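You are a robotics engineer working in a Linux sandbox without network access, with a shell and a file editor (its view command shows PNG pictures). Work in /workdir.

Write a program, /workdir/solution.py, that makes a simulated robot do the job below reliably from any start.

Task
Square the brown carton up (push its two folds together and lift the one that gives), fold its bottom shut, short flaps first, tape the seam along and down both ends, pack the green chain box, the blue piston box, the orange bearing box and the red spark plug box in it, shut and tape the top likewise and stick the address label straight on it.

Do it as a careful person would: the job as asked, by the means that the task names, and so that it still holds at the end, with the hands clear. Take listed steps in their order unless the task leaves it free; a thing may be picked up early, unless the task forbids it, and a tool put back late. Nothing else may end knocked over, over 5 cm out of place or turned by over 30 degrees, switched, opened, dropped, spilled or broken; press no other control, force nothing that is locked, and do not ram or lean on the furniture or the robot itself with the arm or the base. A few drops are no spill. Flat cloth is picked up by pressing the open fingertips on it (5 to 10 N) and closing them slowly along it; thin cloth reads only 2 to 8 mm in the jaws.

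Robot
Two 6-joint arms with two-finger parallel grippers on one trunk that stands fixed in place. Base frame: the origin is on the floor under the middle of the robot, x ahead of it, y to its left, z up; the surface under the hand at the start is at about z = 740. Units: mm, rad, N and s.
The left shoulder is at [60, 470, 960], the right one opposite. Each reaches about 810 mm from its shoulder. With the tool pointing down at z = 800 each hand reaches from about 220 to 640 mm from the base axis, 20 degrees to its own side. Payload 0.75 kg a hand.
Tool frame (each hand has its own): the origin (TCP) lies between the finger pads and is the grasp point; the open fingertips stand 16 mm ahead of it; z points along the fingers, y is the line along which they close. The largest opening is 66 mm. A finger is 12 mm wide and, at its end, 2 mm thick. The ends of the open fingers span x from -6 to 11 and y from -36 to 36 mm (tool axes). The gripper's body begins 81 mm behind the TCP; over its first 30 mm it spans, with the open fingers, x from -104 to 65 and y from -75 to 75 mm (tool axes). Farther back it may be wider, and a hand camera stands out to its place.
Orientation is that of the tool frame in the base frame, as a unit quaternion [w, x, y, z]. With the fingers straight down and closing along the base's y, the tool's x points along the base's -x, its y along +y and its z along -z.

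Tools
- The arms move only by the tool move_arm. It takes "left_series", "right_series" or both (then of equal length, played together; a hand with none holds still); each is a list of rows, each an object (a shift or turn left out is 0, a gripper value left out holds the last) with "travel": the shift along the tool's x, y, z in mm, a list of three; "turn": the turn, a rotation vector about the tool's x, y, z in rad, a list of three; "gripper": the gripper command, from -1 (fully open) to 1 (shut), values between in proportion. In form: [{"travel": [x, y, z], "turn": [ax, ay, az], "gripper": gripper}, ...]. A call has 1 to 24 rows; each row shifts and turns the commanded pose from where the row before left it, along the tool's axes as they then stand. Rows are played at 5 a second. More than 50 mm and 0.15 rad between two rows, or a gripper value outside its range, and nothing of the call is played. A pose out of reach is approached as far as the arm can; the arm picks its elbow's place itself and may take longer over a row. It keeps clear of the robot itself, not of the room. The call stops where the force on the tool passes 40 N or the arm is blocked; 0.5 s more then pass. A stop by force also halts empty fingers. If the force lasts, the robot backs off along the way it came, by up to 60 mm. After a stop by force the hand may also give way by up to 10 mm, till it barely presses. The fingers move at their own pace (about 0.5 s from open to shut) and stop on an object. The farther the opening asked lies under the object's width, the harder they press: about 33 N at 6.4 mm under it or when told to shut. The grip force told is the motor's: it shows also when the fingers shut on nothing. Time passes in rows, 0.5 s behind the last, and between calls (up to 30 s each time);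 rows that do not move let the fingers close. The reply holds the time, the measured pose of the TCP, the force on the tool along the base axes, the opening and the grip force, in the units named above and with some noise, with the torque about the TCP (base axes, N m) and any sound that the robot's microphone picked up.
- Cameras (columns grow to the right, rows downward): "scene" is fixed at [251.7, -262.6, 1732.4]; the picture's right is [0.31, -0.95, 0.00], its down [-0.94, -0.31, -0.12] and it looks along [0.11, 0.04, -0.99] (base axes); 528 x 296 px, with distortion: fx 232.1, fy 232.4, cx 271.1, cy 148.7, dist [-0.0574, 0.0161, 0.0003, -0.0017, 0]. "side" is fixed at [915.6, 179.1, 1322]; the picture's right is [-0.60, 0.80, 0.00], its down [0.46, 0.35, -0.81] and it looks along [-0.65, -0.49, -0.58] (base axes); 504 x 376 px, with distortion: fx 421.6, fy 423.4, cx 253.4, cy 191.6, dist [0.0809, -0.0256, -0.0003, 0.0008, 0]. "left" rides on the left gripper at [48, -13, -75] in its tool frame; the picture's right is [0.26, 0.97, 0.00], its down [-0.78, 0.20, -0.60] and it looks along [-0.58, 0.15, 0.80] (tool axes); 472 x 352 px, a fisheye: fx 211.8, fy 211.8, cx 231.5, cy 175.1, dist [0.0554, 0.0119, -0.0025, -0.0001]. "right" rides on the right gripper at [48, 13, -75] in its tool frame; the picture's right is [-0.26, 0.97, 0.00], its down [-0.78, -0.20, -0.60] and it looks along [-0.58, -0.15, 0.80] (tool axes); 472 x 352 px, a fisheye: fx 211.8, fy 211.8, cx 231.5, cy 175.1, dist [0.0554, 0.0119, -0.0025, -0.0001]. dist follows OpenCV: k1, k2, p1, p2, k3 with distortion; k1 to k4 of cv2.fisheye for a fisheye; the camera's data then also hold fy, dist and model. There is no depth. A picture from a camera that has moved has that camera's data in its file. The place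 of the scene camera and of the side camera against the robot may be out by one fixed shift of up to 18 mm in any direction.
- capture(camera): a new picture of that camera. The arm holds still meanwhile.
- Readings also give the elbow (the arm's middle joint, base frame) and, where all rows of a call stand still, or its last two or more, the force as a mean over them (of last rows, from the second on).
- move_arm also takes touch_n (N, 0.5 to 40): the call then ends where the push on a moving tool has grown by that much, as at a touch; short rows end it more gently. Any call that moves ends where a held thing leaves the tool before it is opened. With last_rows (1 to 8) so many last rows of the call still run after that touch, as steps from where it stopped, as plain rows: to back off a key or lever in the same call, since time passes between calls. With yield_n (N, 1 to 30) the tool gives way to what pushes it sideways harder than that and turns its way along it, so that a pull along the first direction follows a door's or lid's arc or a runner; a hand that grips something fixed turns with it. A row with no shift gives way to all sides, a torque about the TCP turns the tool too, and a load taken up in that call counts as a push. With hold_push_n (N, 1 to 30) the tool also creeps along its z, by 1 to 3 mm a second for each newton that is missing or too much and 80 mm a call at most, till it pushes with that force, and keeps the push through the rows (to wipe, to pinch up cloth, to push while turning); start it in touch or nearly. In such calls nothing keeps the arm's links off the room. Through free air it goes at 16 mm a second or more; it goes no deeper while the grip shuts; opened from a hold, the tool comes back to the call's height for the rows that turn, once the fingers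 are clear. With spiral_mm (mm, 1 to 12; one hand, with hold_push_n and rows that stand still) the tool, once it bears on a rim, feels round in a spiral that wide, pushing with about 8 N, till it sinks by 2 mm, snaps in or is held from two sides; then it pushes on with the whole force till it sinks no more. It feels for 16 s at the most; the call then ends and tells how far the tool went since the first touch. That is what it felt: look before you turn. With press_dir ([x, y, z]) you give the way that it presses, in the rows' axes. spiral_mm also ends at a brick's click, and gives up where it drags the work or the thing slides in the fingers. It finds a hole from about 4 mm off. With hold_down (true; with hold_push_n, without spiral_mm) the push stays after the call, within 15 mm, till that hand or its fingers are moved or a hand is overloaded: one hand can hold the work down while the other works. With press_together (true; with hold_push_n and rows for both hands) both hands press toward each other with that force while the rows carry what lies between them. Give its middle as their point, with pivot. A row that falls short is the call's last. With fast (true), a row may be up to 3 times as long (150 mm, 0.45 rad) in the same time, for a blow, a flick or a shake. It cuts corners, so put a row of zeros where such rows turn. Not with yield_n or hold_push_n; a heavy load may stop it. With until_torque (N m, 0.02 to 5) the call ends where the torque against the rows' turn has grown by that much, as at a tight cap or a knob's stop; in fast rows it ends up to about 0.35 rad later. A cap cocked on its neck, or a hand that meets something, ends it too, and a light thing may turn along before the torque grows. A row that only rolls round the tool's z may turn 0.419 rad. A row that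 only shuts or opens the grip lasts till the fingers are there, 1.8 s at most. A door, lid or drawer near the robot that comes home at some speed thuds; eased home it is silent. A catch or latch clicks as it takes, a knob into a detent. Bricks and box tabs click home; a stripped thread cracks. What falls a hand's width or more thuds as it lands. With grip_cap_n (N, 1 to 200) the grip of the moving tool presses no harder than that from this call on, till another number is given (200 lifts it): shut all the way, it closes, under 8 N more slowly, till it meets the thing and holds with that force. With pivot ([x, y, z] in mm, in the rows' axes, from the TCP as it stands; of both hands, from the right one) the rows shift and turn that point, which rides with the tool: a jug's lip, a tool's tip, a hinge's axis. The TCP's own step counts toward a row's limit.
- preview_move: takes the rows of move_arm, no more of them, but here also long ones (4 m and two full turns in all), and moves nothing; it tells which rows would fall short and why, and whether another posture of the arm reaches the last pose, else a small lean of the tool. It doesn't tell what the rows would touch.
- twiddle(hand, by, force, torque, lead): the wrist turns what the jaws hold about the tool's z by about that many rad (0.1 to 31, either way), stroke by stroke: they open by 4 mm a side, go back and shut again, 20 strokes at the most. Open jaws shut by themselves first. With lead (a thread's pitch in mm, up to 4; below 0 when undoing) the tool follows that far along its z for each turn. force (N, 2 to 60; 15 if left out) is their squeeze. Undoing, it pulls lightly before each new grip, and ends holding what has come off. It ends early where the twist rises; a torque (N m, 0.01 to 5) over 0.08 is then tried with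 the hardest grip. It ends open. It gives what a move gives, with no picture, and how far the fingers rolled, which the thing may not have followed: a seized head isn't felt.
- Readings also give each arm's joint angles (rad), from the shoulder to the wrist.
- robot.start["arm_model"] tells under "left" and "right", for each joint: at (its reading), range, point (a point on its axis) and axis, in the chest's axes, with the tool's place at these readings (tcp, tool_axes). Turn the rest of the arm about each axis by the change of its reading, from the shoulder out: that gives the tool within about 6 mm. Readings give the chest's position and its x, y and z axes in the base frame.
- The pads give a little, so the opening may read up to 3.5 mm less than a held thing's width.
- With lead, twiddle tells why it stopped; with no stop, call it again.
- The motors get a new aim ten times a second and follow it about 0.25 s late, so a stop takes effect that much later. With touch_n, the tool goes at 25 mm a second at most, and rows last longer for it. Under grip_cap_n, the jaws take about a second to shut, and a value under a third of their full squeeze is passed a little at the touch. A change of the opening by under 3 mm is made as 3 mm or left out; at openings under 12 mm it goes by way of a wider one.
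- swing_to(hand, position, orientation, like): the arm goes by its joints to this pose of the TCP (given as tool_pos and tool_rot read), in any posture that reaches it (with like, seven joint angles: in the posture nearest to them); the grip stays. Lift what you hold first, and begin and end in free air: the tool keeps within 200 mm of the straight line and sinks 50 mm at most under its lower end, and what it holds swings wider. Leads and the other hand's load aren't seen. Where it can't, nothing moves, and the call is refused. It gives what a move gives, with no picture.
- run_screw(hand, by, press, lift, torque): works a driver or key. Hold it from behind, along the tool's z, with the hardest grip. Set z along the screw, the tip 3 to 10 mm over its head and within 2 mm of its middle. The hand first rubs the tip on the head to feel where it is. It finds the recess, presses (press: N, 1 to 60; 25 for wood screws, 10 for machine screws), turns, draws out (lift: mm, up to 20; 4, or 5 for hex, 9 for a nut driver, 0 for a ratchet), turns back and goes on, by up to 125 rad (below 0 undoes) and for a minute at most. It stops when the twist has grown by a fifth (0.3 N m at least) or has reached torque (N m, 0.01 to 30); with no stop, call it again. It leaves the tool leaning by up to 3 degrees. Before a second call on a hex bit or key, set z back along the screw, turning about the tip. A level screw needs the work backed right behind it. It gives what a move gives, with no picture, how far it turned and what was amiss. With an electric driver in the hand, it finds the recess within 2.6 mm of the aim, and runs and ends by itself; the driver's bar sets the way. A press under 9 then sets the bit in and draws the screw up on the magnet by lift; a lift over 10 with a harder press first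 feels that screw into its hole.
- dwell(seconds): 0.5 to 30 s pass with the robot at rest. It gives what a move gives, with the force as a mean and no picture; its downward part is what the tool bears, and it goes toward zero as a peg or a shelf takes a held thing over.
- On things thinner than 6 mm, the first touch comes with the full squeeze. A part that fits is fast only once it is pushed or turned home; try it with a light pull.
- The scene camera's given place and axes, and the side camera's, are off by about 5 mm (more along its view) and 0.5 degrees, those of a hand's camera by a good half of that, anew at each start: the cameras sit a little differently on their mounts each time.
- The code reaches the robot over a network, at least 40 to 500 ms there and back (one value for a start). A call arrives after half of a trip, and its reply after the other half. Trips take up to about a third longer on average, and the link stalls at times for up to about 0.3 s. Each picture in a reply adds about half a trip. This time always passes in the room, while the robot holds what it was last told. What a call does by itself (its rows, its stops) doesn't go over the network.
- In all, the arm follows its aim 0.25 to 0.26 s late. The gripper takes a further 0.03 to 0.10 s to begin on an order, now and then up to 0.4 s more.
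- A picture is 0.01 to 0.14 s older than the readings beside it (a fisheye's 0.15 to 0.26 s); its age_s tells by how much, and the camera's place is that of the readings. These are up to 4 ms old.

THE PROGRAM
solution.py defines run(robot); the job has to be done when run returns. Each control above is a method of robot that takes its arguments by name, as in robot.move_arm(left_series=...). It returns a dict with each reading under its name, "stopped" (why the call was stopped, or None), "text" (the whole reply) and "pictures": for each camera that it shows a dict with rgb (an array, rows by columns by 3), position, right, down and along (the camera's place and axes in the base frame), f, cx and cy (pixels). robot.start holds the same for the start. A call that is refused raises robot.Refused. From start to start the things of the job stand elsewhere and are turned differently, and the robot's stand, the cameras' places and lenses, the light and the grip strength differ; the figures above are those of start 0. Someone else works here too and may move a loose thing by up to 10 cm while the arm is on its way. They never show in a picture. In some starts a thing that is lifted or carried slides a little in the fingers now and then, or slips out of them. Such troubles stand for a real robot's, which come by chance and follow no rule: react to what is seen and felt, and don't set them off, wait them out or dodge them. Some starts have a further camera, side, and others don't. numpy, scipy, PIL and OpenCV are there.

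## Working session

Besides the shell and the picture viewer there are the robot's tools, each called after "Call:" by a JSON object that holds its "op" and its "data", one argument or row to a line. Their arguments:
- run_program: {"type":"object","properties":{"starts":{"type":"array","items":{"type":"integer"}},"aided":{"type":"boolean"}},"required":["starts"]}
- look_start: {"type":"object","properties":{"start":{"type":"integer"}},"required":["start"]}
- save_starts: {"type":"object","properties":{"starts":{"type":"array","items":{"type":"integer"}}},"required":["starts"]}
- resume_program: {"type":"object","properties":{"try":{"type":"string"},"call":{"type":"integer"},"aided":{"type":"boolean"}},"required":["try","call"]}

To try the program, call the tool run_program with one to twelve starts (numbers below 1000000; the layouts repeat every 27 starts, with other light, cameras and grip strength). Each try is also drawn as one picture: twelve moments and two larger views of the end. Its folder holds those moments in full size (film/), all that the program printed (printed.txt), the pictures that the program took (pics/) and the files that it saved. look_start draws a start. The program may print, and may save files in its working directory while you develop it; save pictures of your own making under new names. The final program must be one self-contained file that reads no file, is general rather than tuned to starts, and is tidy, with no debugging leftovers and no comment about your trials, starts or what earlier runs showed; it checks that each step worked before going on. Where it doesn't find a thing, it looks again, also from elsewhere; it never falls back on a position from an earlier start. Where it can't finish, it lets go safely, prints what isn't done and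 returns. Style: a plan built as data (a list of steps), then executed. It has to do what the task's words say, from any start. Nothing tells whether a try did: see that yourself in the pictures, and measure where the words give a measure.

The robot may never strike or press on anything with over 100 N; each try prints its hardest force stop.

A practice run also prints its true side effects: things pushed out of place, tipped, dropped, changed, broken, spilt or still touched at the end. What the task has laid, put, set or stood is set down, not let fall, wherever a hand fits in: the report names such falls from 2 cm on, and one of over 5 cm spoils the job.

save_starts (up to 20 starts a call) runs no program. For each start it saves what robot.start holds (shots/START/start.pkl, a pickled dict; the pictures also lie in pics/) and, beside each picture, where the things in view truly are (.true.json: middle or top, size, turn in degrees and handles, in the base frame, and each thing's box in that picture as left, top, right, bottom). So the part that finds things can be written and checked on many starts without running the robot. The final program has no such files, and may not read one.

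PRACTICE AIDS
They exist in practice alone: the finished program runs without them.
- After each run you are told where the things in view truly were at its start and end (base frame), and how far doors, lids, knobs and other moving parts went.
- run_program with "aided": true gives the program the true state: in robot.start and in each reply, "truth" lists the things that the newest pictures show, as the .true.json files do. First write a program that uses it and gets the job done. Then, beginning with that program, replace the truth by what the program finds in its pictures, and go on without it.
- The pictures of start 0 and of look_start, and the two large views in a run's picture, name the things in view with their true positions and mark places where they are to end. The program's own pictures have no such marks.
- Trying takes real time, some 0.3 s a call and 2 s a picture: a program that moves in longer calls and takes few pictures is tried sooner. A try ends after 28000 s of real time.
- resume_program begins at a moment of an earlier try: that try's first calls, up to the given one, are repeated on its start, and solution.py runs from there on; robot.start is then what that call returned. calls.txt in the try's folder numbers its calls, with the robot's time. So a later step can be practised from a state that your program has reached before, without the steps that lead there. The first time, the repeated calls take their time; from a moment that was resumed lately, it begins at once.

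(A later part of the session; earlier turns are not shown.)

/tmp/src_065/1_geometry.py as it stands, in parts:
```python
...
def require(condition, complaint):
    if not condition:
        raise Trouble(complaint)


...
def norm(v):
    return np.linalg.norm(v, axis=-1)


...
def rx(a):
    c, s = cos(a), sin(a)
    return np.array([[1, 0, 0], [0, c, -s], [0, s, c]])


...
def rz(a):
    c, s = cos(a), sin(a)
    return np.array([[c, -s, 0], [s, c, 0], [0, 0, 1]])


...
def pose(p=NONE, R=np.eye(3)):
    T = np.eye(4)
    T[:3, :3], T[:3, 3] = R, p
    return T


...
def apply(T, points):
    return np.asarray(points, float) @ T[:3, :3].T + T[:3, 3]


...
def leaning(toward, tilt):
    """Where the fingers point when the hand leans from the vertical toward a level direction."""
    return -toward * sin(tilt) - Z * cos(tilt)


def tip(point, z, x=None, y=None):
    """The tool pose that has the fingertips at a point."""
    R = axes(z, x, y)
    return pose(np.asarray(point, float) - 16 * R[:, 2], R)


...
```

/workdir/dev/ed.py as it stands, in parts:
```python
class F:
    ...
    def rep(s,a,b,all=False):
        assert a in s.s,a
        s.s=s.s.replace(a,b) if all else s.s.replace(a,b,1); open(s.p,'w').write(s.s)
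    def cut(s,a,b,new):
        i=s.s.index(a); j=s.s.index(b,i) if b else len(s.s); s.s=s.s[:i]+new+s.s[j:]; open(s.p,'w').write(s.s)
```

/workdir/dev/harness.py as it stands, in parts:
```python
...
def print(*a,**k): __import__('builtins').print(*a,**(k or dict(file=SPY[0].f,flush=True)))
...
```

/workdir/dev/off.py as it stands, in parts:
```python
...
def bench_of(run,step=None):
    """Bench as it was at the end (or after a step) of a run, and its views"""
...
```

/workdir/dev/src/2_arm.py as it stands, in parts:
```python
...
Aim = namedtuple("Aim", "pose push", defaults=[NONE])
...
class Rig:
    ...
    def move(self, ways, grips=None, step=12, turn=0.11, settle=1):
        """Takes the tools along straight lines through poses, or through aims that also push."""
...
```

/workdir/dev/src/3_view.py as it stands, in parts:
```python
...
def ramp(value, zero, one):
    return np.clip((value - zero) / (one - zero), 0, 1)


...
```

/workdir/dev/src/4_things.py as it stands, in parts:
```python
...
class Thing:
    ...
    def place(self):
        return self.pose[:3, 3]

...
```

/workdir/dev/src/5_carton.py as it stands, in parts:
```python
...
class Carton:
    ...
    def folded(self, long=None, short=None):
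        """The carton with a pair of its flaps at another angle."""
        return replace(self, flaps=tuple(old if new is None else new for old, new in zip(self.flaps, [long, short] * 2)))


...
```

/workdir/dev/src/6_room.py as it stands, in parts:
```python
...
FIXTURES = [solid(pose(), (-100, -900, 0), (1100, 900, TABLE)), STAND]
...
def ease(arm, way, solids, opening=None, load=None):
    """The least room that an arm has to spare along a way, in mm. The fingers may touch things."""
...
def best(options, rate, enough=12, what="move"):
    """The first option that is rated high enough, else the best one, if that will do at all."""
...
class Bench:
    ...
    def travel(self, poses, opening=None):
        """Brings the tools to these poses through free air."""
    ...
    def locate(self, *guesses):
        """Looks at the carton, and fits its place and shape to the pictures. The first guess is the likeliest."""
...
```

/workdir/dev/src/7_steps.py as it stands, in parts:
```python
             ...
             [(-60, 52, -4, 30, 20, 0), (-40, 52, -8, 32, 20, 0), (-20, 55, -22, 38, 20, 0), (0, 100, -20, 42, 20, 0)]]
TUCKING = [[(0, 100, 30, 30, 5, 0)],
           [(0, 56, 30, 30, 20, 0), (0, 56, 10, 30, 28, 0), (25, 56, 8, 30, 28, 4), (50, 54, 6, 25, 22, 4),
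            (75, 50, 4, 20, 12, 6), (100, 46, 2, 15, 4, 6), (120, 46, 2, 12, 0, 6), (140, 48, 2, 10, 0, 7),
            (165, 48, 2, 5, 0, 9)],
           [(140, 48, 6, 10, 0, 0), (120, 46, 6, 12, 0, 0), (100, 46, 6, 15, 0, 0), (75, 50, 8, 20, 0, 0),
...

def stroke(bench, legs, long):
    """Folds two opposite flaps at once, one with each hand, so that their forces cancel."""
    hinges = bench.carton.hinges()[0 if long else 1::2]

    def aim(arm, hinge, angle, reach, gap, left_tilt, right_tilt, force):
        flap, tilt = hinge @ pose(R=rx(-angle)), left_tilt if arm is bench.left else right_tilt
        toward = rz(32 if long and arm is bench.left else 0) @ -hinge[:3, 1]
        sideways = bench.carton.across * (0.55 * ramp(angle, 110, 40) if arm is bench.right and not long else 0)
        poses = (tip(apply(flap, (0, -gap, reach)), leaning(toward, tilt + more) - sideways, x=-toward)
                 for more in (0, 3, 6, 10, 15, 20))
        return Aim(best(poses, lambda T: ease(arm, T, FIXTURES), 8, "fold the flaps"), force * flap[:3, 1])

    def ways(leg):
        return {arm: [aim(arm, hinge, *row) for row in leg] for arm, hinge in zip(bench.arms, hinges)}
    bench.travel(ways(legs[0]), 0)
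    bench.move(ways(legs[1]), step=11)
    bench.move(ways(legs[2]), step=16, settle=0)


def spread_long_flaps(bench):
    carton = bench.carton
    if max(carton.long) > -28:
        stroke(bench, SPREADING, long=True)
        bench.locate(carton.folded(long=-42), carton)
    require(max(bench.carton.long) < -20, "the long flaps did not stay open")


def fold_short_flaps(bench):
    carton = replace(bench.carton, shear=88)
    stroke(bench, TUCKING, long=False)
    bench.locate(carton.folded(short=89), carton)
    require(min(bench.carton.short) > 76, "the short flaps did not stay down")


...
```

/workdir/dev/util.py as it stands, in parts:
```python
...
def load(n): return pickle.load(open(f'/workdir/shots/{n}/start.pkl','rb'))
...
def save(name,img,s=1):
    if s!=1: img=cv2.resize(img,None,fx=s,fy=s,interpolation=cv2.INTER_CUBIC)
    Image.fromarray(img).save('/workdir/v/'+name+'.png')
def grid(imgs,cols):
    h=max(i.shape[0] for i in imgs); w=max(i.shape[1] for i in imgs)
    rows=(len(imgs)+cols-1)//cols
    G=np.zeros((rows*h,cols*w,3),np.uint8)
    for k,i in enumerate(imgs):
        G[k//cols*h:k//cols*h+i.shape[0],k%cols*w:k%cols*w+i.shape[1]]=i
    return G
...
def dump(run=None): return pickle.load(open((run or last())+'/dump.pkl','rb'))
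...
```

```bash
cd /workdir; rm dev/patch.py; cat dev/ed.py; cat > /tmp/e.py <<'EOF'
from ed import F
f=F(7)
f.rep('''TUCKING = [[(0, 100, 30, 30, 5, 0)],
           [(0, 56, 30, 30, 20, 0), (0, 56, 10, 30, 28, 0), (25, 56, 8, 30, 28, 4), (50, 54, 6, 25, 22, 4),
            (75, 50, 4, 20, 12, 6), (100, 46, 2, 15, 4, 6), (120, 46, 2, 12, 0, 6), (140, 48, 2, 10, 0, 7),
            (165, 48, 2, 5, 0, 9)],''','''CREASING = [[(0, 100, 22, 30, 20, 0)],
            [(0, 64, 22, 30, 20, 0), (0, 54, 6, 30, 20, 0), (15, 54, 3, 30, 20, 4), (35, 54, 3, 30, 20, 4),
             (60, 54, 3, 30, 20, 4), (78, 54, 3, 30, 20, 4)],
            [(45, 54, 8, 30, 20, 0), (15, 70, 10, 30, 20, 0), (0, 100, 14, 30, 20, 0)]]
TUCKING = [[(0, 100, 14, 30, 5, 0)],
           [(25, 56, 14, 30, 28, 0), (50, 54, 6, 25, 22, 2), (75, 50, 4, 20, 12, 6), (100, 46, 2, 15, 4, 6),
            (120, 46, 2, 12, 0, 6), (140, 48, 2, 10, 0, 7), (165, 48, 2, 5, 0, 9)],''')
f.cut('def stroke(bench, legs, long):','def spread_long_flaps','''def stroke(bench, legs, long, jaws=0):
    """Folds two opposite flaps at once, one with each hand, so that their forces cancel.

    Open jaws straddle a flap and push it with a pad, which does not slide on the card as the shut fingers do.
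    """
    hinges = bench.carton.hinges()[0 if long else 1::2]

    def aim(arm, hinge, angle, reach, gap, left_tilt, right_tilt, force):
        flap, tilt = hinge @ pose(R=rx(-angle)), left_tilt if arm is bench.left else right_tilt
        toward = rz(32 if long and arm is bench.left else 0) @ -hinge[:3, 1]
        sideways = 0 if long or arm is bench.left else 0.34 if jaws else 0.55 * ramp(angle, 110, 40)

        def hand(more):
            fingers = leaning(toward, tilt + more) - sideways * bench.carton.across
            point = apply(flap, (0, -gap, reach))
            return tip(point, fingers, y=-toward) @ pose(jaws / 2 * Y) if jaws else tip(point, fingers, x=-toward)
        T = best(map(hand, (0, 3, 6, 10, 15, 20)), lambda T: ease(arm, T, FIXTURES), 8, "fold the flaps")
        return Aim(T, force * flap[:3, 1])

    def ways(leg):
        return {arm: [aim(arm, hinge, *row) for row in leg] for arm, hinge in zip(bench.arms, hinges)}
    bench.travel(ways(legs[0]), jaws)
    bench.move(ways(legs[1]), step=11)
    bench.move(ways(legs[2]), step=16, settle=0)


''')
f.rep('''    stroke(bench, TUCKING, long=False)
    bench.locate(carton.folded(short=89), carton)
''','''    stroke(bench, CREASING, long=False, jaws=28)
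    stroke(bench, TUCKING, long=False)
    bench.locate(carton.folded(short=89), carton)
    require(bench.carton.shear > 76, "the carton went out of square")
''')
EOF
dev/py /tmp/e.py; dev/build "STOP='take the tape gun'"; sed -n 120,200p dev/harness.py; sed -n 134,254p dev/src/6_room.py
```

```text
class F:
    def __init__(s,n):
        import glob; s.p=glob.glob('/workdir/dev/src/%s*'%n)[0] if isinstance(n,int) else n; s.s=open(s.p).read()
    def rep(s,a,b,all=False):
        assert a in s.s,a
        s.s=s.s.replace(a,b) if all else s.s.replace(a,b,1); open(s.p,'w').write(s.s)
    def cut(s,a,b,new):
        i=s.s.index(a); j=s.s.index(b,i) if b else len(s.s); s.s=s.s[:i]+new+s.s[j:]; open(s.p,'w').write(s.s)
2344 solution.py
    return dict(arms={a.name:{k:_enc(b,v) for k,v in vars(a).items()} for a in b.arms},things={k:t.pose for k,t in _things(b).items()},
        bench={k:_enc(b,v) for k,v in vars(b).items() if k not in ('rig','arms','left','right','move','slide','grip','gun','label','flat','leaflet','boxes') and not callable(v)})
def restore(b,d):
    for a in b.arms: vars(a).update({k:_dec(b,v) for k,v in d['arms'][a.name].items()})
    for k,t in _things(b).items(): t.pose=d['things'][k]
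    vars(b).update({k:_dec(b,v) for k,v in d['bench'].items()})
    if b.gun_place is None and b.gun in b.held.values(): b.gun_place=b.gun.pose
def key_of(r): return np.r_[r['clock'],r['left_joint angles'],r['right_joint angles']]
class Stop(Exception): pass
def print(*a,**k): __import__('builtins').print(*a,**(k or dict(file=SPY[0].f,flush=True)))
STOP=None; AGAIN=False; TRACE=False
def run(robot):
    spy=Spy(robot); SPY[:]=[spy]; spy.located=[]; first=0; snap=None; snaps=[]
    if robot.start['clock']>1:
        key=key_of(robot.start); c=[]
        for f in glob.glob('/workdir/runs/*/keys.pkl'):
            c+=[(np.abs((k-key)*np.r_[0.02,np.ones(14)]).max(),f,i) for i,k in enumerate(pickle.load(open(f,'rb')))]
        d,f,i=min(c); all_=pickle.load(open(f.replace('keys','snaps'),'rb')); snap=all_['snaps'][i]; spy.start=all_['start']
        spy.n=snap['n']; first=[s.what for s in PLAN].index(snap['done'])+1; spy.truth={**snap['truth'],**spy.truth}; spy.log('resumed',f,snap['done'],'%.4f'%d)
    start={k:v for k,v in spy.start.items()}
    bench=Bench(spy); spy.rig=bench.rig; spy.bench=bench
    if snap:
        restore(bench,snap['state'])
        if bench.held.get(bench.right) is bench.gun:
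            held=inverse(GUN_HANGING); bench.right.load=Load(filling(bench.gun.solids(held)), 3.5, apply(held, (20, -5, 29)), apply(held, ROLLER))
    def keep():
        pickle.dump(dict(start=start,snaps=snaps),open('snaps.pkl','wb')); pickle.dump([s['key'] for s in snaps],open('keys.pkl','wb'))
    def wrapped(step):
        def action(bench,*a):
            spy.step=step.what; spy.log('==',step.what,'(%.0f min)'%((time.time()-spy.t0)/60))
            try: step.action(bench,*a)
            except Exception as e:
                spy.log('!! TROUBLE',repr(e),[x.name+':'+x.line[:50] for x in traceback.extract_tb(e.__traceback__)][1:-1][:4]); spy.state('scene')
                if 'side' in start['pictures']: spy.capture('side')
                spy.bad=snapshot(bench)
                if not AGAIN or not isinstance(e,(Trouble,spy.Refused)): spy.log(traceback.format_exc()[-300:] if not isinstance(e,Trouble) else ''); raise Stop()
                raise
            spy.state('scene'); spy.dwell(seconds=0.5); snaps.append(dict(done=step.what,n=spy.n,key=key_of(spy.last),state=snapshot(bench),truth=dict(spy.truth))); keep()
            spy.log('   -> resume at',spy.n)
            if STOP and STOP in step.what: raise Stop()
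        return step._replace(action=action)
    spy.bad=None
    try: execute(bench,[wrapped(s) for s in PLAN[first:]])
    except Stop: pass
    except Exception: spy.log(traceback.format_exc()[-600:])
    spy.dump(start=start,located=spy.located,state=spy.bad or snapshot(bench))
class Bench:
    """The robot, and what it knows of the things on the table."""

    def __init__(self, robot):
        self.rig = Rig(robot)
        self.left, self.right = self.arms = self.rig.arms
        self.move, self.slide, self.grip = self.rig.move, self.rig.slide, self.rig.grip
        self.gun, self.label, self.flat, self.leaflet = tape_gun(), address_label(), flat_carton(), poster()
        self.boxes = {name: small_box(name, *size) for name, size in BOXES.items()}
        self.loose = [self.gun, self.label, self.flat, *self.boxes.values()]
        self.carton = self.edge = self.spots = self.station = self.gun_place = None
        self.held = {}
        self.retry = 0  # how often the present step has failed before

    def things(self, *but):
        """The solids of the things that lie on the table."""
        things = [t for t in (*self.loose, self.leaflet) if t.pose is not None and t not in (*but, *self.held.values())]
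        return [part for thing in things for part in thing.solids()]

    def solids(self, *but):
        carton = self.carton.solids() if self.carton and self.carton not in but else []
        return FIXTURES + self.things(*but) + carton

    def travel(self, poses, opening=None):
        """Brings the tools to these poses through free air."""
        goals = {arm: arm.solve(as_aims(T)[0].pose) for arm, T in poses.items()}
        if any(q is None for q in goals.values()):
            raise Trouble("a pose is out of reach")
        grips = {arm: opening for arm in poses if opening is not None and arm not in self.held}
        for arm in grips:
            arm.opening = opening
        for arm, other in (self.arms, self.arms[::-1]):
            if other not in goals and other not in self.busy and clearance(
                    arm.balls(goals[arm]), other.balls(other.aim)) < 60:
                goals[other] = other.solve(self.resting(other))
        paths = passage(self.rig, goals, self.solids())
        if paths is None:
            raise Trouble("there is no free way for the arm")
        self.rig.play(paths, grips)
        for arm in paths:
            if not arm.load.weight:
                arm.learn()

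    @property
    def busy(self):
        """The arms that hold something, or press on something."""
        return [arm for arm in self.arms if arm in self.held or arm.push.any()]

    def resting(self, arm):
        return overlook(320, -330 * arm.side, 1040, 0, 0)

    def rest(self, *arms):
        self.travel({arm: self.resting(arm) for arm in arms}, OPEN)

    def observe(self, point, arms, distance=170, toward=None):
        """Pictures of a point, one from each of these hands."""
        poses, solids = {}, self.solids()
        for arm in arms:
            other = self.rig.other(arm)
            busy = other in poses or other in self.busy
            beside = other.balls(other.solve(poses[other]) if other in poses else other.aim)

            def rate(T):
                room = min(ease(arm, T, solids, OPEN), gaps(arm.balls(arm.solve(T), OPEN), solids).min() - 15)
                return min(room, clearance(arm.balls(arm.solve(T), OPEN), beside) - 25) if busy else room
            options = (T for far in (0, 70, 150) for T in viewpoints(arm, point, distance + far, toward))
            poses[arm] = best(options, rate, what="look")
        self.travel(poses, OPEN)
        return [self.rig.look(arm) for arm in arms]

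    def sweep(self, rise=0):
        """Pictures of the whole table."""
        views = []
        for pair in SURVEY:
            self.travel({arm: shift(overlook(*entry), rise * Z) for arm, entry in zip(self.arms, pair)}, OPEN)
            views += [self.rig.look(arm) for arm in self.arms]
        return views

    def taken(self, thing):
        """The solids of the other things, where this one cannot be."""
        return self.solids(thing, self.flat)[len(FIXTURES):]

    def search(self, thing):
        """Finds a thing that is not where it was: from two sides near there, then all over the table."""
        arm = min(self.arms, key=lambda a: norm(a.shoulder - thing.place))
        home = bearing(arm.shoulder - thing.place)
        views = [view for turn in (-50, 50) for view in self.observe(thing.place, [arm], 230, home + turn)]
        if not thing.find(views, 170, self.taken(thing)):
            if not thing.find(self.sweep(40), taken=self.taken(thing)):
                raise Trouble("the %s is not to be seen" % thing.name)

    def confirm(self, thing, views):
        """Finds a thing anew in fresh pictures; tells whether it still lies where it was thought to."""
        old = thing.pose
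        if not thing.find(views, 15, self.taken(thing)):
            self.search(thing)
            return False
        return norm(thing.place - old[:3, 3]) < 12

    def locate(self, *guesses):
        """Looks at the carton, and fits its place and shape to the pictures. The first guess is the likeliest."""
        self.carton = guesses[0]
        for distance in (205, 280, 205):
            middle = np.mean([hinge[:3, 3] for hinge in self.carton.hinges()], 0)
            views = self.observe(middle + 12 * Z, self.arms[::-1], distance)
            placing = self.carton.pose @ inverse(guesses[0].pose)
            fit = likeliest(views, [replace(guess, pose=placing @ guess.pose) for guess in guesses])
            if fit.clarity > CLEAR:
                near, self.carton = apart(fit.carton.pose, self.carton.pose)[0] < 45, fit.carton
                if near:
                    return views
        raise Trouble("the carton is not to be seen as it should be")

    def check_carton(self, arm):
        """Glances at the carton from where the hand is, and looks for it anew if it is not in its place."""
        fit = settled([self.rig.look(arm)], self.carton)
        print('   glance %.3f'%fit.clarity,apart(fit.carton.pose,self.carton.pose))
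        if fit.clarity < CLEAR * 0.7:
            self.locate(self.carton)
```

```bash
cd /workdir; grep -n "== pack the orange" -A22 runs/068_start67/log.txt | cut -c1-260; grep "resume at" runs/068_start67/log.txt | tail -3; sed -n 36,160p dev/src/7_steps.py; grep -n "def pack" -B36 -A46 dev/src/7_steps.py
```

```text
230:== pack the orange bearing box (16 min)
231-#229 576s L [389 102 844] e[-3 -2 -1] w65.8 f14
232-   find orange bearing box True 1.14 [369.  74.] 69 err [-0.  -1.5] 2.3
233-#231 578s L [374  87 793] e[ 0 -1  4] w65.8 f4
234-#232 580s L [388  64 784] e[18 -9 37] w64.4 f36
235-#233 582s L [375  59 765] e[0 0 0] w14.0 f1 stopped in row 1 (left hand): the force on the tool passed its limit at 40 N (the readings are from after the stop); the commanded pose is now the measured one
236-!! TROUBLE Trouble('a move ended early (stopped in row 1 (left hand): the force on the tool passed its limit at 40 N (the readings are from after the stop); the commanded pose is now the measured one)') ['pack:relay(bench, box, bench.station[:3, 3] + 60 * 
237-   T#234 pic70 BB:90 BT:-39 BW:92 FT:-37 LT:1 LW:87 RT:-1 RW:87 | carton [320, -321, 792] y150.0 t90 | inside [356, -259, 748] y150.0 tNone | orange [370, 74, 750] y68.0 t0
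238-Could not pack the orange bearing box: a move ended early (stopped in row 1 (left hand): the force on the tool passed its limit at 40 N (the readings are from after the stop); the commanded pose is now the measured one).
239-#236 584s L [374  59 765] e[-1  1  0] w13.8 f5 R [ 271 -320 1013] e[0 0 1] w66.0 f6
240-#237 586s L [375  59 766] e[0 0 1] w34.0 f4 R [ 271 -320 1013] e[0 0 1] w66.0 f6
241-#238 588s L [374  61 851] e[ 0  2 -5] w34.0 f6
242-#239 590s R [ 270 -318 1101] e[-1  2 -1] w66.0 f8
243-#240 595s L [ 320  330 1026] e[0 0 2] w66.0 f11 R [ 319 -327 1025] e[-1  3  1] w66.0 f6
244-^^^^^^^^^^^^^^^^
245-  File "solution.py", line 2152, in <genexpr>
246-    recovered = any(all(attempt(bench, remedy) for remedy in RECOVERY) for _ in range(TRIES))
247-                        ~~~~~~~^^^^^^^^^^^^^^^
248-  File "solution.py", line 2136, in attempt
249-    step.action(bench, *step.arguments)
250-    ~~~~~~~~~~~^^^^^^^^^^^^^^^^^^^^^^^^
251-  File "solution.py", line 2082, in refind_carton
252-    bench.locate(carton, *[carton.folded(long=48)] * (min(carton.long) > 80))
   -> resume at 210
   -> resume at 219
   -> resume at 228


def approach(bench, arm, thing, hold, distance):
    """Brings the open hand before a thing and makes sure of its place. hold() is the tool's pose in its frame."""
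    for _ in range(4):
        grasp = hold()
        bench.travel({arm: back(thing.pose @ grasp, distance)}, OPEN)
        if bench.confirm(thing, [bench.rig.look(arm)]):
            return grasp
    raise Trouble("the %s does not stay in its place" % thing.name)


def holds(box, tilt, offset=0):
    """The ways to take a box from above, in its frame; its middle lies by the offset along the tool's x."""
    height = box.parts[0][1][2]
    for turn, sense in product(range(0, 360, box.period), (1, -1) if tilt else (1,)):
        toward = heading(turn)
        yield tip((max(5, height - 26) + tilt / 10) * Z - offset * toward, leaning(toward, tilt), x=sense * toward)


def width_of(box):
    return 2 * box.parts[0][1][1]


def jaws_for(box):
    return min(OPEN, width_of(box) + 22)


def room_to_take(bench, arm, box, T):
    """How much room an arm has to take a box, or to leave it, with its tool at T."""
    way = [back(T, distance) for distance in (105, 0, 35, 70)] + [shift(T, 45 * Z)]
    room = ease(arm, way, bench.solids(box), jaws_for(box), Load())
    if room < 0:
        return room
    fingers = gaps(arm.balls(arm.solve(T), jaws_for(box))[:TIPS], bench.solids(box)[1:]).min()
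    return min(room, 3 * fingers + 6)


def room_above(box, T, solids):
    """How much room a box has at T, and on its way up from there."""
    return gaps(np.vstack([filling(box.solids(shift(T, rise * Z)), 14) for rise in (0, 45, 90, 130)]), solids).min()


def pick(bench, arm, box, hold):
    """Takes a box off the table."""
    grasp = approach(bench, arm, box, hold, 105)
    T = box.pose @ grasp
    bench.move({arm: back(T, 45)}, {arm: jaws_for(box)}, step=20, settle=0)
    bench.move({arm: T}, step=9)
    bench.grip({arm: 0})
    require(abs(arm.width - width_of(box)) < 5, "the hand did not get the " + box.name)
    bench.held[arm], arm.load = box, Load(filling(box.solids(inverse(grasp)), 14))
    box.grasp = shift(grasp, np.clip(arm.miss[2], -3, 6) * Z)
    exits = [shift(back(T, 15), 45 * Z + 20 * aside) for aside in (NONE, X, Y, -X, -Y)]
    exits = [T for T in exits if arm.solve(T) is not None] or [T]
    bench.move({arm: max(exits, key=lambda T: min(gaps(arm.balls(arm.solve(T)), bench.solids()[1:]).min(), 14))})
    require(abs(arm.width - width_of(box)) < 5, "the %s slipped out of the hand" % box.name)


def release(bench, arm, opening):
    bench.grip({arm: opening})
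    arm.load = Load()
    bench.held.pop(arm, None)


def relay(bench, box, near, suits):
    """Moves a box, with whichever hand can, to the spot nearest to a point where it suits."""
    def placing(takes):
        solids = bench.solids(box)[1:]
        spots = bench.spots[gaps(np.pad(bench.spots + 15 * Z, ((0, 0), (0, 1))), solids) > width_of(box) / 2 + 14]
        for spot in spots[np.argsort(norm(spots - near))]:
            for (arm, hold), swing in product(takes, (0, -30, 30, -70, 70)):
                lean = bearing(-hold[:3, 2] if hold[2, 2] > -0.99 else hold[:3, 0])
                place = on_table(*spot[:2], bearing(arm.shoulder - spot) + swing - lean)
                if (room_above(box, place, solids) > 16
                        and room_to_take(bench, arm, box, place @ hold) > 12 and suits(place)):
                    return arm, hold, place

    def plan(takes):
        rooms = [99 if box in bench.held.values() else room_to_take(bench, arm, box, box.pose @ hold)
                 for arm, hold in takes]
        for low, high in ((14, 999), (7, 14), (0, 7)):
            fitting = [take for take, room in zip(takes, rooms) if low < room <= high]
            found = fitting and placing(fitting)
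            if found:
                return found
        raise Trouble("there is no place for the " + box.name)

    if box not in bench.held.values():
        options = [(arm, hold) for tilt in (0, 20, 32, 42) for arm in bench.arms for hold in holds(box, tilt)]
        taker = plan(options)[0]
        pick(bench, taker, box, lambda: plan([option for option in options if option[0] is taker])[1])
    arm, hold, place = plan([(arm, box.grasp) for arm in bench.held])
    bench.travel({arm: shift(place @ hold, 45 * Z)})
    bench.move({arm: place @ hold}, step=9)
    require(abs(arm.width - width_of(box)) < 5, "the %s slipped out of the hand" % box.name)
    box.pose = level(arm.at @ inverse(hold))
    release(bench, arm, jaws_for(box))
    bench.move({arm: back(arm.goal, 70)}, step=18, settle=0)


def first_stand(bench):
    """Where the carton is stood up: the frame at the left end of its front wall."""
    return on_table(bench.station[0, 3] - 60, bench.station[1, 3] + 65, -90)


def clear_station(bench):
    """Moves boxes aside that lie where the carton is to be squared up or to stand."""
    zones = [solid(bench.station, (-LONG / 2, -SHORT / 2, -50), (LONG / 2, SHORT / 2, 99)),
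             solid(first_stand(bench), (0, 0, -50), (310, SHORT, 99))]

    def room(box, T):
        return gaps(filling(box.solids(T), 8), zones).min()
    boxes = list(bench.boxes.values())
    in_way = [box for box in boxes if room(box, box.pose) < 12]
    others = [box for box in boxes if box not in in_way]
    course = drag_course(bench, in_way, others)
    in_way += [box for box in others if obstructs(bench, course[-1], box)]
    zones += [bench.flat.solids(T)[0] for T in course]
    for box in sorted(in_way, key=lambda box: -box.place[1]):
        relay(bench, box, box.place + 60 * Y - 30 * X,
              lambda T: room(box, T) > 20 and not obstructs(bench, course[-1], box, T))


# ---------------------------------------------------------------- steps: squaring the carton up
652-    go((shift(end, 50 * Z), 180, 10), (end, 180, 10), step=10)
653-    go((end, 180, 0), (shift(end, 10 * Z), 180, 0, 40), step=12, settle=0)
654-    bench.locate(Carton(bench.station, rim=ON_BOTTOM))
655-
656-
657-def push_carton(bench, offset):
658-    """Pushes the open carton, from inside, to stand at an offset from the station."""
659-    arm = bench.right
660-    for _ in range(3):
661-        carton, target = bench.carton, shift(bench.station, offset)
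662-        if norm(carton.pose[:3, 3] - target[:3, 3]) < 14 and apart(carton.pose, target)[1] < 0.12:
663-            return
664-        side = np.sign((target[:3, 3] - carton.pose[:3, 3]) @ carton.across)
665-
666-        def course(sense):
667-            def hand(T, y, z):
668-                return T @ tip((0, side * y, z), leaning(-side * Y, 6), x=sense * Y)
669-            return [hand(carton.pose, 57, 175), hand(carton.pose, 57, 78), hand(carton.pose, 66, 78),
670-                    hand(target, 66, 78), hand(target, 57, 78), hand(target, 57, 175)]
671-        way = best([course(side), course(-side)], lambda way: ease(arm, way, bench.solids(carton), OPEN))
672-        bench.travel({arm: way[0]}, OPEN)
673-        bench.move({arm: way[1:3]}, step=14, settle=0)
674-        bench.move({arm: way[3:5]}, step=9)
675-        bench.move({arm: way[5]}, step=20, settle=0)
676-        bench.locate(replace(carton, pose=target))
677-    raise Trouble("the carton did not go where it was pushed")
678-
679-
680-def lies_inside(carton, view, box):
681-    """Whether a view from above shows the box in the carton."""
682-    pixels = view.project(apply(carton.pose, level_grid((-96, 97), (-66, 67), 60, 3)))
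683-    area = 9 * (sample(view.looks(box.name.split()[0]), pixels) * view.shows(pixels)).sum()
684-    print('   inside %s %.2f'%(box.name,area/(4*np.prod(box.parts[0][1][:2]))))
685-    return area > np.prod(box.parts[0][1][:2])
686-
687-
688:def pack(bench, name, turns, x, offset, floor):
689-    """Sets a box into the carton, its middle at x, with the tool's x axis at one of these turns."""
690-    arm, box = bench.right, bench.boxes[name]
691-
692-    def taking(T):
693-        options = list(holds(box, 0, offset))
694-        rates = [room_to_take(bench, arm, box, T @ hold) for hold in options]
695-        near = [abs(wrap(bearing((T @ hold)[:3, 0]) - bearing(arm.shoulder - T[:3, 3]))) for hold in options]
696-        return max(zip(rates, options, near), key=lambda option: min(option[0], 12) - option[2] / 100)[:2]
697-
698-    def hold():
699-        room, grasp = taking(box.pose)
700-        require(room > 0, "the %s has come to lie out of reach" % name)
701-        return grasp
702-
703-    def handy(T):
704-        return min(taking(T)[0], room_above(box, T, bench.carton.solids()) - 6)
705-
706-    def setting():
707-        """The tool's poses over the carton, and with the box in its place."""
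708-        carton, height = bench.carton, box.grasp[2, 3]
709-        options = [carton.pose @ pose((x, 0, floor + height + 3) - offset * heading(turn), axes(-Z, x=heading(turn)))
710-                   for turn in turns]
711-        options = [T for T in options if arm.solve(T) is not None]
712-        require(options, "the carton stands out of reach")
713-        T = min(options, key=lambda T: np.abs(arm.solve(T) - arm.aim).sum())
714-        return shift(T, (182 - floor) * Z), T
715-    if bench.retry and lies_inside(bench.carton, bench.observe(bench.carton.point(0, 0, 0), [arm], 170)[0], box):
716-        bench.loose.remove(box)
717-        return
718-    if handy(box.pose) < 8:
719-        relay(bench, box, bench.station[:3, 3] + 60 * Y, lambda T: handy(T) > 14)
720-    pick(bench, arm, box, hold)
721-    bench.travel({arm: setting()[0]})
722-    bench.check_carton(arm)
723-    above, T = setting()
724-    bench.travel({arm: above})
725-    bench.move({arm: T})
726-    require(abs(arm.width - width_of(box)) < 5, "the %s slipped out of the hand" % name)
727-    require(arm.miss[2] < 10, "the %s did not go down into its place" % name)
728-    release(bench, arm, width_of(box) + 10)
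729-    bench.move({arm: shift(above, -15 * Z)}, step=16, settle=0)
730-    require(lies_inside(bench.carton, bench.rig.look(arm), box), "the %s is not to be seen in the carton" % name)
731-    bench.loose.remove(box)
732-
733-
734-def laying(carton, grasp, x, z):
```

```bash
cd /workdir; ls runs/068_start67/pics | tail -8; cat dev/off.py | head -60; cat dev/util.py | head -40; cat > /tmp/a.py <<'EOF'
import pickle,numpy as np,util
d=pickle.load(open('/workdir/runs/068_start67/dump.pkl','rb'))
P=d['pics']; print([(p['cam'],p['n']) for p in P[-8:]])
for p in P[-8:]:
    if p['cam']=='scene': print({k:(v.get('centre'),v.get('yaw')) for k,v in p['truth'].items() if 'carton ' not in k}); break
sel=[p for p in P if 229<=p['n']<=235]
util.save('a',util.grid([p['pic']['rgb'] for p in sel],2))
EOF
dev/py /tmp/a.py
```

```text
259_scene.json
259_scene.png
262_left.json
262_left.png
266_scene.json
266_scene.png
267_side.json
267_side.png
"""offline helpers: rebuild views from a dump"""
import glob,sys,time,util
exec(''.join(open(f).read() for f in sorted(glob.glob('/workdir/dev/src/*.py'))))
np.set_printoptions(suppress=True,precision=1,linewidth=200)
def replay(run,sel=None):
    d=util.dump(run); A={h:Arm(h,d['start']) for h in ('left','right')}; V=[]; tr=util.truth(int(run.split('start')[1])%27)
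    for p in d['pics']:
        if p['cam'] in A and (sel is None or len(V)<sel):
            tr.update(p['truth'])
            for h in A: A[h].reading=p['q'][h]
            V.append(View(p['pic'],A[p['cam']],A['left' if p['cam']=='right' else 'right']))
            V[-1].rgb=p['pic']['rgb']
    return list(A.values()),V,tr
def composite(V,z,step=1.5,x=(150,850),y=(-700,450)):
    g=level_grid(x,y,z,step); S=0;W=1e-6
    for v in V:
        px=v.project(g); w=v.shows(px)*(300/norm(g-v.pose[:3,3]))**6; S=S+sample(v.rgb.astype(np.float32),px)*w[...,None]; W=W+w
    return (S/W[...,None]).astype(np.uint8)[::-1,::-1].copy()
import re
def bench_of(run,step=None):
    """Bench as it was at the end (or after a step) of a run, and its views"""
    import pickle
    H=open('/workdir/dev/harness.py').read(); exec(H[H.index('def _enc'):H.index('def key_of')],globals())
    run=run if run.startswith('/') else '/workdir/runs/'+run
    d=util.dump(run)
    class R: start=d['start']; Refused=Exception
    b=Bench(R); st=d['state']
    if step: st=[s for s in pickle.load(open(run+'/snaps.pkl','rb'))['snaps'] if step in s['done']][0]['state']
    restore(b,st); b.d=d
    def view(n):
        p=[p for p in d['pics'] if p['n']==n][0]; keep=[(a.reading,a.opening) for a in b.arms]
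        for a in b.arms: a.reading=p['q'][a.name]; a.opening=p['w'][a.name]
        a=getattr(b,p['cam']); v=View(p['pic'],a,b.rig.other(a)); v.rgb=p['pic']['rgb']; v.truth=p['truth']
        for a,k in zip(b.arms,keep): a.reading,a.opening=k
        return v
    b.view=view
    return b
def draw(v,solids,col=(0,255,0),img=None,lines=None):
    img=v.rgb.copy() if img is None else img
    P=(lines or edges(solids,4))[0]; P=P[~hidden(P,v.eye,solids)]
    for x,y in v.project(P):
        if 0<=x<img.shape[1] and 0<=y<img.shape[0]: img[int(y+.5)%img.shape[0],int(x+.5)%img.shape[1]]=col
    return img
import pickle, json, numpy as np, cv2
from PIL import Image
def load(n): return pickle.load(open(f'/workdir/shots/{n}/start.pkl','rb'))
def truth(n):
    import glob
    d={}
    for f in glob.glob(f'/workdir/shots/{n}/pics/*.true.json'):
        for t in json.load(open(f))['things']: d.setdefault(t['name'],t)
    return d
def save(name,img,s=1):
    if s!=1: img=cv2.resize(img,None,fx=s,fy=s,interpolation=cv2.INTER_CUBIC)
    Image.fromarray(img).save('/workdir/v/'+name+'.png')
def grid(imgs,cols):
    h=max(i.shape[0] for i in imgs); w=max(i.shape[1] for i in imgs)
    rows=(len(imgs)+cols-1)//cols
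    G=np.zeros((rows*h,cols*w,3),np.uint8)
    for k,i in enumerate(imgs):
        G[k//cols*h:k//cols*h+i.shape[0],k%cols*w:k%cols*w+i.shape[1]]=i
    return G
import glob,sys
def last(): return sorted(glob.glob('/workdir/runs/*'))[-1]
def dump(run=None): return pickle.load(open((run or last())+'/dump.pkl','rb'))
def show(name='a',cols=3,s=1,sel=None,run=None,cam=None,crop=None,flip=False):
    P=dump(run)['pics']; idx=[i for i in (range(len(P)) if sel is None else sel) if cam is None or P[i]['cam'] in cam]
    ims=[]
    for i in idx:
        im=P[i]['pic']['rgb'].copy()
        if flip and P[i]['cam'] in ('left','right'): im=im[::-1,::-1].copy()
        if crop: im=im[crop[1]:crop[3],crop[0]:crop[2]].copy()
        if s!=1: im=cv2.resize(im,None,fx=s,fy=s,interpolation=cv2.INTER_CUBIC if s>1 else cv2.INTER_AREA)
        cv2.putText(im,'%d %s'%(i,P[i]['name']),(3,14),0,0.5,(255,255,0),1); ims.append(im)
    save(name,grid(ims,cols))
[('left', 217), ('scene', 218), ('right', 225), ('left', 226), ('scene', 227), ('left', 230), ('scene', 234), ('side', 235)]
{'brown carton': ([355.0, -175.0, 792.0], 150.0), 'green chain box': ([271.0, 79.0, 751.0], -117.0), 'blue piston box': ([431.0, 79.0, 761.0], 18.0), 'orange bearing box': ([369.0, 75.0, 750.0], 67.0), 'red spark plug box': ([245.0, -30.0, 752.0], -23.0), 'address label': ([551.0, 91.0, 815.0], -65.0)}
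```

View /workdir/v/a.png

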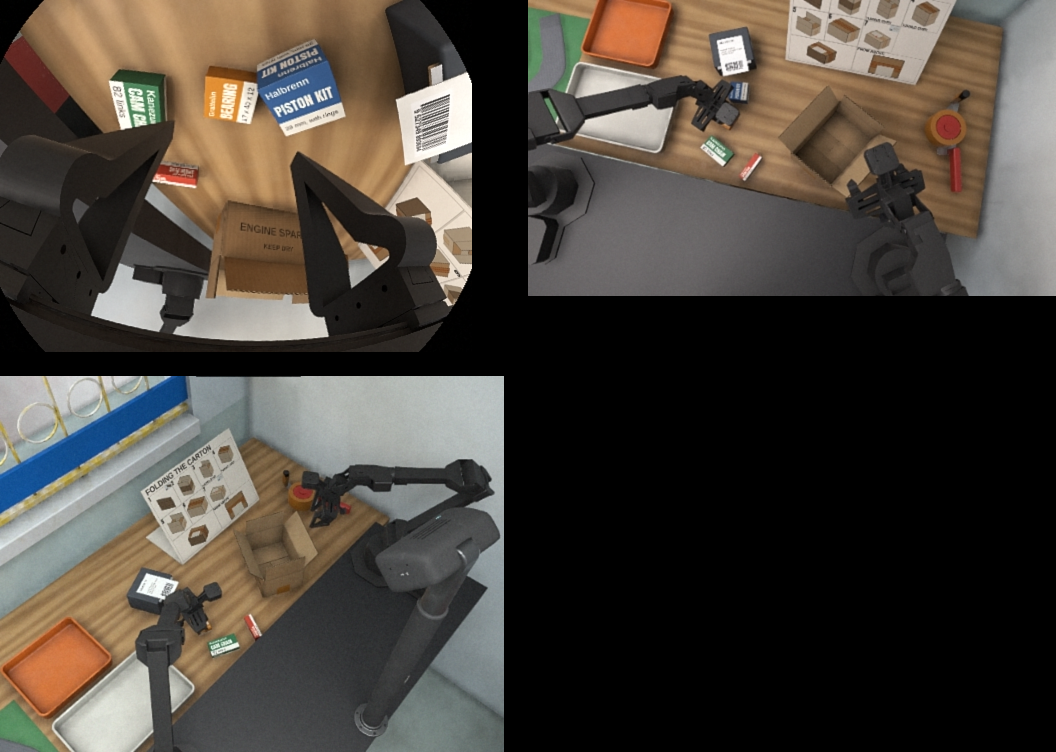

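```bash
cd /workdir; cat > /tmp/a.py <<'EOF'
from off import *
b=bench_of('068_start67')
for t in b.boxes.values(): print(t.name,t.place.round(),round(t.turn))
last={}
for p in b.d['pics']:
    for k,v in p['truth'].items():
        if k.endswith(' box'):
            c=(tuple(v['centre'][:2]),v['yaw'])
            if k not in last or norm(np.subtract(c[0],last[k][0]))>3: print(p['n'],p['step'][:30],k,c); last[k]=c
EOF
dev/py /tmp/a.py; sed -n 1,52p dev/src/4_things.py; sed -n 17,46p dev/src/6_room.py
```

```text
green chain box [272.  80. 740.] 63
blue piston box [452.  39. 740.] 143
orange bearing box [369.  74. 740.] 69
red spark plug box [247. -30. 740.] 157
2 find the things green chain box ((271.0, 79.0), -117.0)
2 find the things blue piston box ((479.0, -33.0), -19.0)
2 find the things orange bearing box ((372.0, 72.0), 60.0)
2 find the things red spark plug box ((246.0, -31.0), -23.0)
32 clear a place to work blue piston box ((450.0, 38.0), 52.0)
84 bend it past square blue piston box ((431.0, 79.0), 18.0)
84 bend it past square orange bearing box ((369.0, 75.0), 67.0)
234 pack the orange bearing box blue piston box ((459.0, 57.0), 7.0)
# ---------------------------------------------------------------- the things on the table

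ANYWHERE = (190, 700), (-660, 380)


@dataclass(eq=False)
class Thing:
    """A rigid thing. Its frame lies on what it stands on; parts are pairs of opposite corners."""
    name: str
    parts: list
    zones: list
    height: float
    turns: np.ndarray
    least: float
    edged: str = None
    haunt: tuple = ANYWHERE
    period: int = 0
    pose: np.ndarray = None
    grasp: np.ndarray = None  # the pose, in its frame, of the tool that holds it

    def solids(self, T=None):
        return [solid(self.pose if T is None else T, *part) for part in self.parts]

    def lines(self, T):
        return edges(self.solids(T)[:1], 4)

    def find(self, views, reach=None, taken=()):
        """Looks for the thing, within reach of its last place if that is given; tells whether the views show it."""
        area = [(c - reach, c + reach) for c in self.place[:2]] if reach else self.haunt
        score, T = spot(views, self.zones, self.height, *area, self.turns, taken=taken)
        self.score=score
        if score < self.least:
            return False
        if self.edged:
            guesses = [T, self.pose] if reach else [T]
            outlines = [Outline(views, self.edged, self.lines(G), self.solids(G) + list(taken)) for G in guesses]
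            fits = [outline.fit(outline.peaks(10, 8)) for outline in outlines]
            T = max([(contrast, placing @ G) for (placing, contrast), G in zip(fits, guesses)], key=lambda f: f[0])[1]
        if reach and self.period:
            T = T @ pose(R=rz(self.period * round((self.turn - bearing(T[:3, 0])) / self.period)))
        self.pose = T
        return True

    @property
    def place(self):
        return self.pose[:3, 3]

    @property
    def turn(self):
        return bearing(self.pose[:3, 0])


def ease(arm, way, solids, opening=None, load=None):
    """The least room that an arm has to spare along a way, in mm. The fingers may touch things."""
    least, last = 99.0, None
    for aim in as_aims(way):
        q = arm.solve(aim.pose)
        if q is None or (last is not None and np.abs(q - last).max() > 1.7):
            return -99.0
        reserve = REACH - norm(back(aim.pose, HAND)[:3, 3] - arm.shoulder)
        strain = np.abs(arm.yielding(q, 0, aim.push)[2, 0]) if aim.push.any() else 0
        balls = arm.balls(q, opening, load)
        room = min(gaps(balls[TIPS:], solids).min(), gaps(balls, [STAND]).min() - 10)
        least, last = min(least, reserve, 150 * arm.slack(q), room, 1000 * (0.145 - strain)), q
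        if least < -20:
            break
    return least


def best(options, rate, enough=12, what="move"):
    """The first option that is rated high enough, else the best one, if that will do at all."""
    rated = []
    for option in options:
        rated.append((rate(option), option))
        if rated[-1][0] >= enough:
            return option
    rating, option = max(rated, key=lambda pair: pair[0], default=(-99, None))
    if rating < 0:
        raise Trouble("there is no room or reach to " + what)
    return option
```

```bash
cd /workdir; sed -n 53,68p dev/src/4_things.py; grep -n "^BOXES" -A3 dev/src/*.py; cat dev/dry2.py | head -70; sed -n 139,160p dev/src/3_view.py
```

```text
def rim(kind, weight, x, y, gap, width):
    """Four zones round a rectangle with half sizes x and y."""
    near, far = np.array([x, y]) + gap, np.array([x, y]) + gap + width
    return [(kind, weight / 4, (near[0], far[0]), (-y, y)), (kind, weight / 4, (-far[0], -near[0]), (-y, y)),
            (kind, weight / 4, (-x, x), (near[1], far[1])), (kind, weight / 4, (-x, x), (-far[1], -near[1]))]


def small_box(name, length, width, height):
    x, y, colour = length / 2, width / 2, name.split()[0]
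    zones = [(colour, 1.5, (-x, x), (-y, y)), ("foreign", 1, (-x, x), (-y, y)), ("grey", -1, (-x, x), (-y, y)),
             *rim(colour, -2, x, y, 6, 12), *rim("foreign", -1, x, y, 1, 10)]
    period = 90 if length == width else 180
    return Thing(name, [((-x, -y, 0), (x, y, height))], zones, height, np.arange(0, period, 6), 0.6, "foreign",
                 ((190, 700), (-300, 400)), period)


dev/src/4_things.py:138:BOXES = {"green chain box": (90, 50, 22), "blue piston box": (54, 54, 42),
dev/src/4_things.py-139-         "orange bearing box": (46, 46, 20), "red spark plug box": (85, 24, 24)}
dev/src/4_things.py-140-
dev/src/4_things.py-141-
"""kinematic dry run of the whole plan on the 27 layouts"""
import glob,sys,time,util,traceback,pickle
for f in sorted(glob.glob('/workdir/dev/src/*.py')): exec(compile(open(f).read(),f,'exec'))
np.set_printoptions(suppress=True,precision=1,linewidth=200)
LAY=pickle.load(open('/workdir/dev/lay.pkl','rb'))
class R: pass
S={}; VERB=False; EXTRA=0
def send(self,tracks,grips,options):
    b=S['b']; S['rows']+=len(next(iter(tracks.values())))-1+4
    n=len(next(iter(tracks.values())))
    for i in range(1,n):
        B={a:a.balls(tracks[a][i][0] if a in tracks else a.aim) for a in self.arms}
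        c=clearance(*B.values())
        if c<S['arms'][0] and 'bend' not in S['step']: S['arms']=(c,S['step'])
        for a in tracks:
            nl=len(a.load.balls); body=B[a][TIPS:len(B[a])-nl]
            g=gaps(body,FIXTURES+b.things(b.flat)).min()
            if g<S['room'][0]: S['room']=(g,S['step'],a.name)
            r=REACH-norm(back(a.forward(tracks[a][i][0]),HAND)[:3,3]-a.shoulder); r=min(r,150*a.slack(tracks[a][i][0]),150*a.slack(tracks[a][i][3]))
            S['res'][S['step']+a.name[0]]=min(r,S['res'].get(S['step']+a.name[0],99))
    for a,t in tracks.items():
        a.aim,a.sense,a.push,a.order,a.command=t[-1]; a.reading=a.aim.copy()
        if a in grips:
            a.width=grips[a]
            if grips[a]==0:
                a.width=22 if 'gun' in S['step'] else 0.3 if 'label' in S['step'] else 2.5
                for x in b.boxes.values():
                    if x in b.loose and norm(x.place-a.at[:3,3])<45: a.width=width_of(x)
    self.sounds.append('rip')
Rig.send=send; Rig.look=lambda s,a:V(); Arm.learn=lambda s:None
Thing.find=lambda s,*a,**k:True
likeliest=lambda v,c:Fit(1,1,c[0]); settled=lambda v,c:Fit(1,1,c); lies_inside=lambda *a:True; _p=print; print=lambda *a,**k:_p(*a,**k) if k else 0
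steer=lambda b:b.carton
sample=lambda im,px:np.ones(px.shape[:-1])
tape_cover=lambda v,c:None
class V:
    eye=0
    looks=lambda s,k:None
    project=lambda s,p:p[...,:2]
def survey(b):
    b.sweep(); L=S['L']
    for t in b.loose+[b.leaflet]: t.pose=L[t.name]
    b.edge=L['edge']; b.edge+=EXTRA; b.station=station_at(b.edge)
    g=level_grid((max(b.edge+40,230),620),(-340,360),TABLE,20); b.spots=g[g[...,1]<max(190,max(t.place[1] for t in b.boxes.values())-10)]
    if len(sys.argv)>2: b.station=eval(sys.argv[2])
_relay=relay
def relay(b,box,*a):
    p=box.place; _relay(b,box,*a); S['notes'].append('%s:%s>%s'%(S['step'][:4],box.name[0],box.place[:2].round().astype(int)))
def one(n):
    r=R(); r.start=util.load(n); b=Bench(r); S.update(b=b,L=LAY[n],rows=0,arms=(99,''),room=(99,'',''),res={},notes=[]); t=time.time()
    for st in PLAN:
        S['step']=st.what; f=b.flat.pose
        try: (survey if st is PLAN[0] else st.action)(b,*st.arguments)
        except Trouble as e:
            S['notes'].append('FAIL %s: %s @%s'%(st.what,e,[x.name+':%d'%x.lineno for x in traceback.extract_tb(e.__traceback__)][1:-1])); break
        if st.action is position_carton: S['notes'].append('flat %s %.0f>%s %.0f'%(f[:2,3].round(),bearing(f[:3,0]),b.flat.place[:2].round(),b.flat.turn))
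    print(n,'e%d'%b.edge,'%ds/%.0fs'%(S['rows']/5,time.time()-t),'arms %.0f %.16s'%S['arms'] if S['arms'][0]<8 else '','room %.0f %.16s %.1s'%S['room'] if S['room'][0]<5 else '',{k[:16]+k[-1]:int(v) for k,v in S['res'].items() if v<6} or '',*[x for x in S['notes'] if 'FAIL' in x or VERB],flush=True)
if __name__=='__main__':
    from multiprocessing import Pool
    Pool(2).map(one,eval(sys.argv[1]),1)
def spot(views, zones, height, x, y, turns, step=2.5, taken=()):
    """Where on the table a pattern fits best, and how well. A zone is (kind, weight, x range, y range)."""
    size = int(max(np.hypot(np.abs(xs).max(), np.abs(ys).max()) for _, _, xs, ys in zones) / step) + 1
    border = np.array([-size, size]) * step
    grid = level_grid(x + border, y + border, TABLE + height, step)
    maps = from_above(views, [zone[0] for zone in zones], grid)
    grid = grid[size:-size, size:-size]
    barred = gaps(np.dstack([grid, np.zeros(grid.shape[:2])]), taken) < 5
    offsets = level_grid(border + [0, step / 2], border + [0, step / 2], 0, step)
    best = -np.inf, None
    for turn in turns:
        local, kernels = offsets @ rz(turn), dict.fromkeys(maps, 0)
        for kind, weight, *ranges in zones:
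            inside = np.prod([ramp(np.minimum(local[..., i] - low, high - local[..., i]), -step / 2, step / 2)
                              for i, (low, high) in enumerate(ranges)], 0)
            kernels[kind] = kernels[kind] + weight * inside / inside.sum()
        score = sum(cv2.filter2D(maps[kind], -1, kernel.astype(np.float32)) for kind, kernel in kernels.items())
        score = score[size:-size, size:-size] - 9 * barred
        if score.max() > best[0]:
            best = score.max(), pose(grid.reshape(-1, 3)[score.argmax()] - height * Z, rz(turn))
    return best
```

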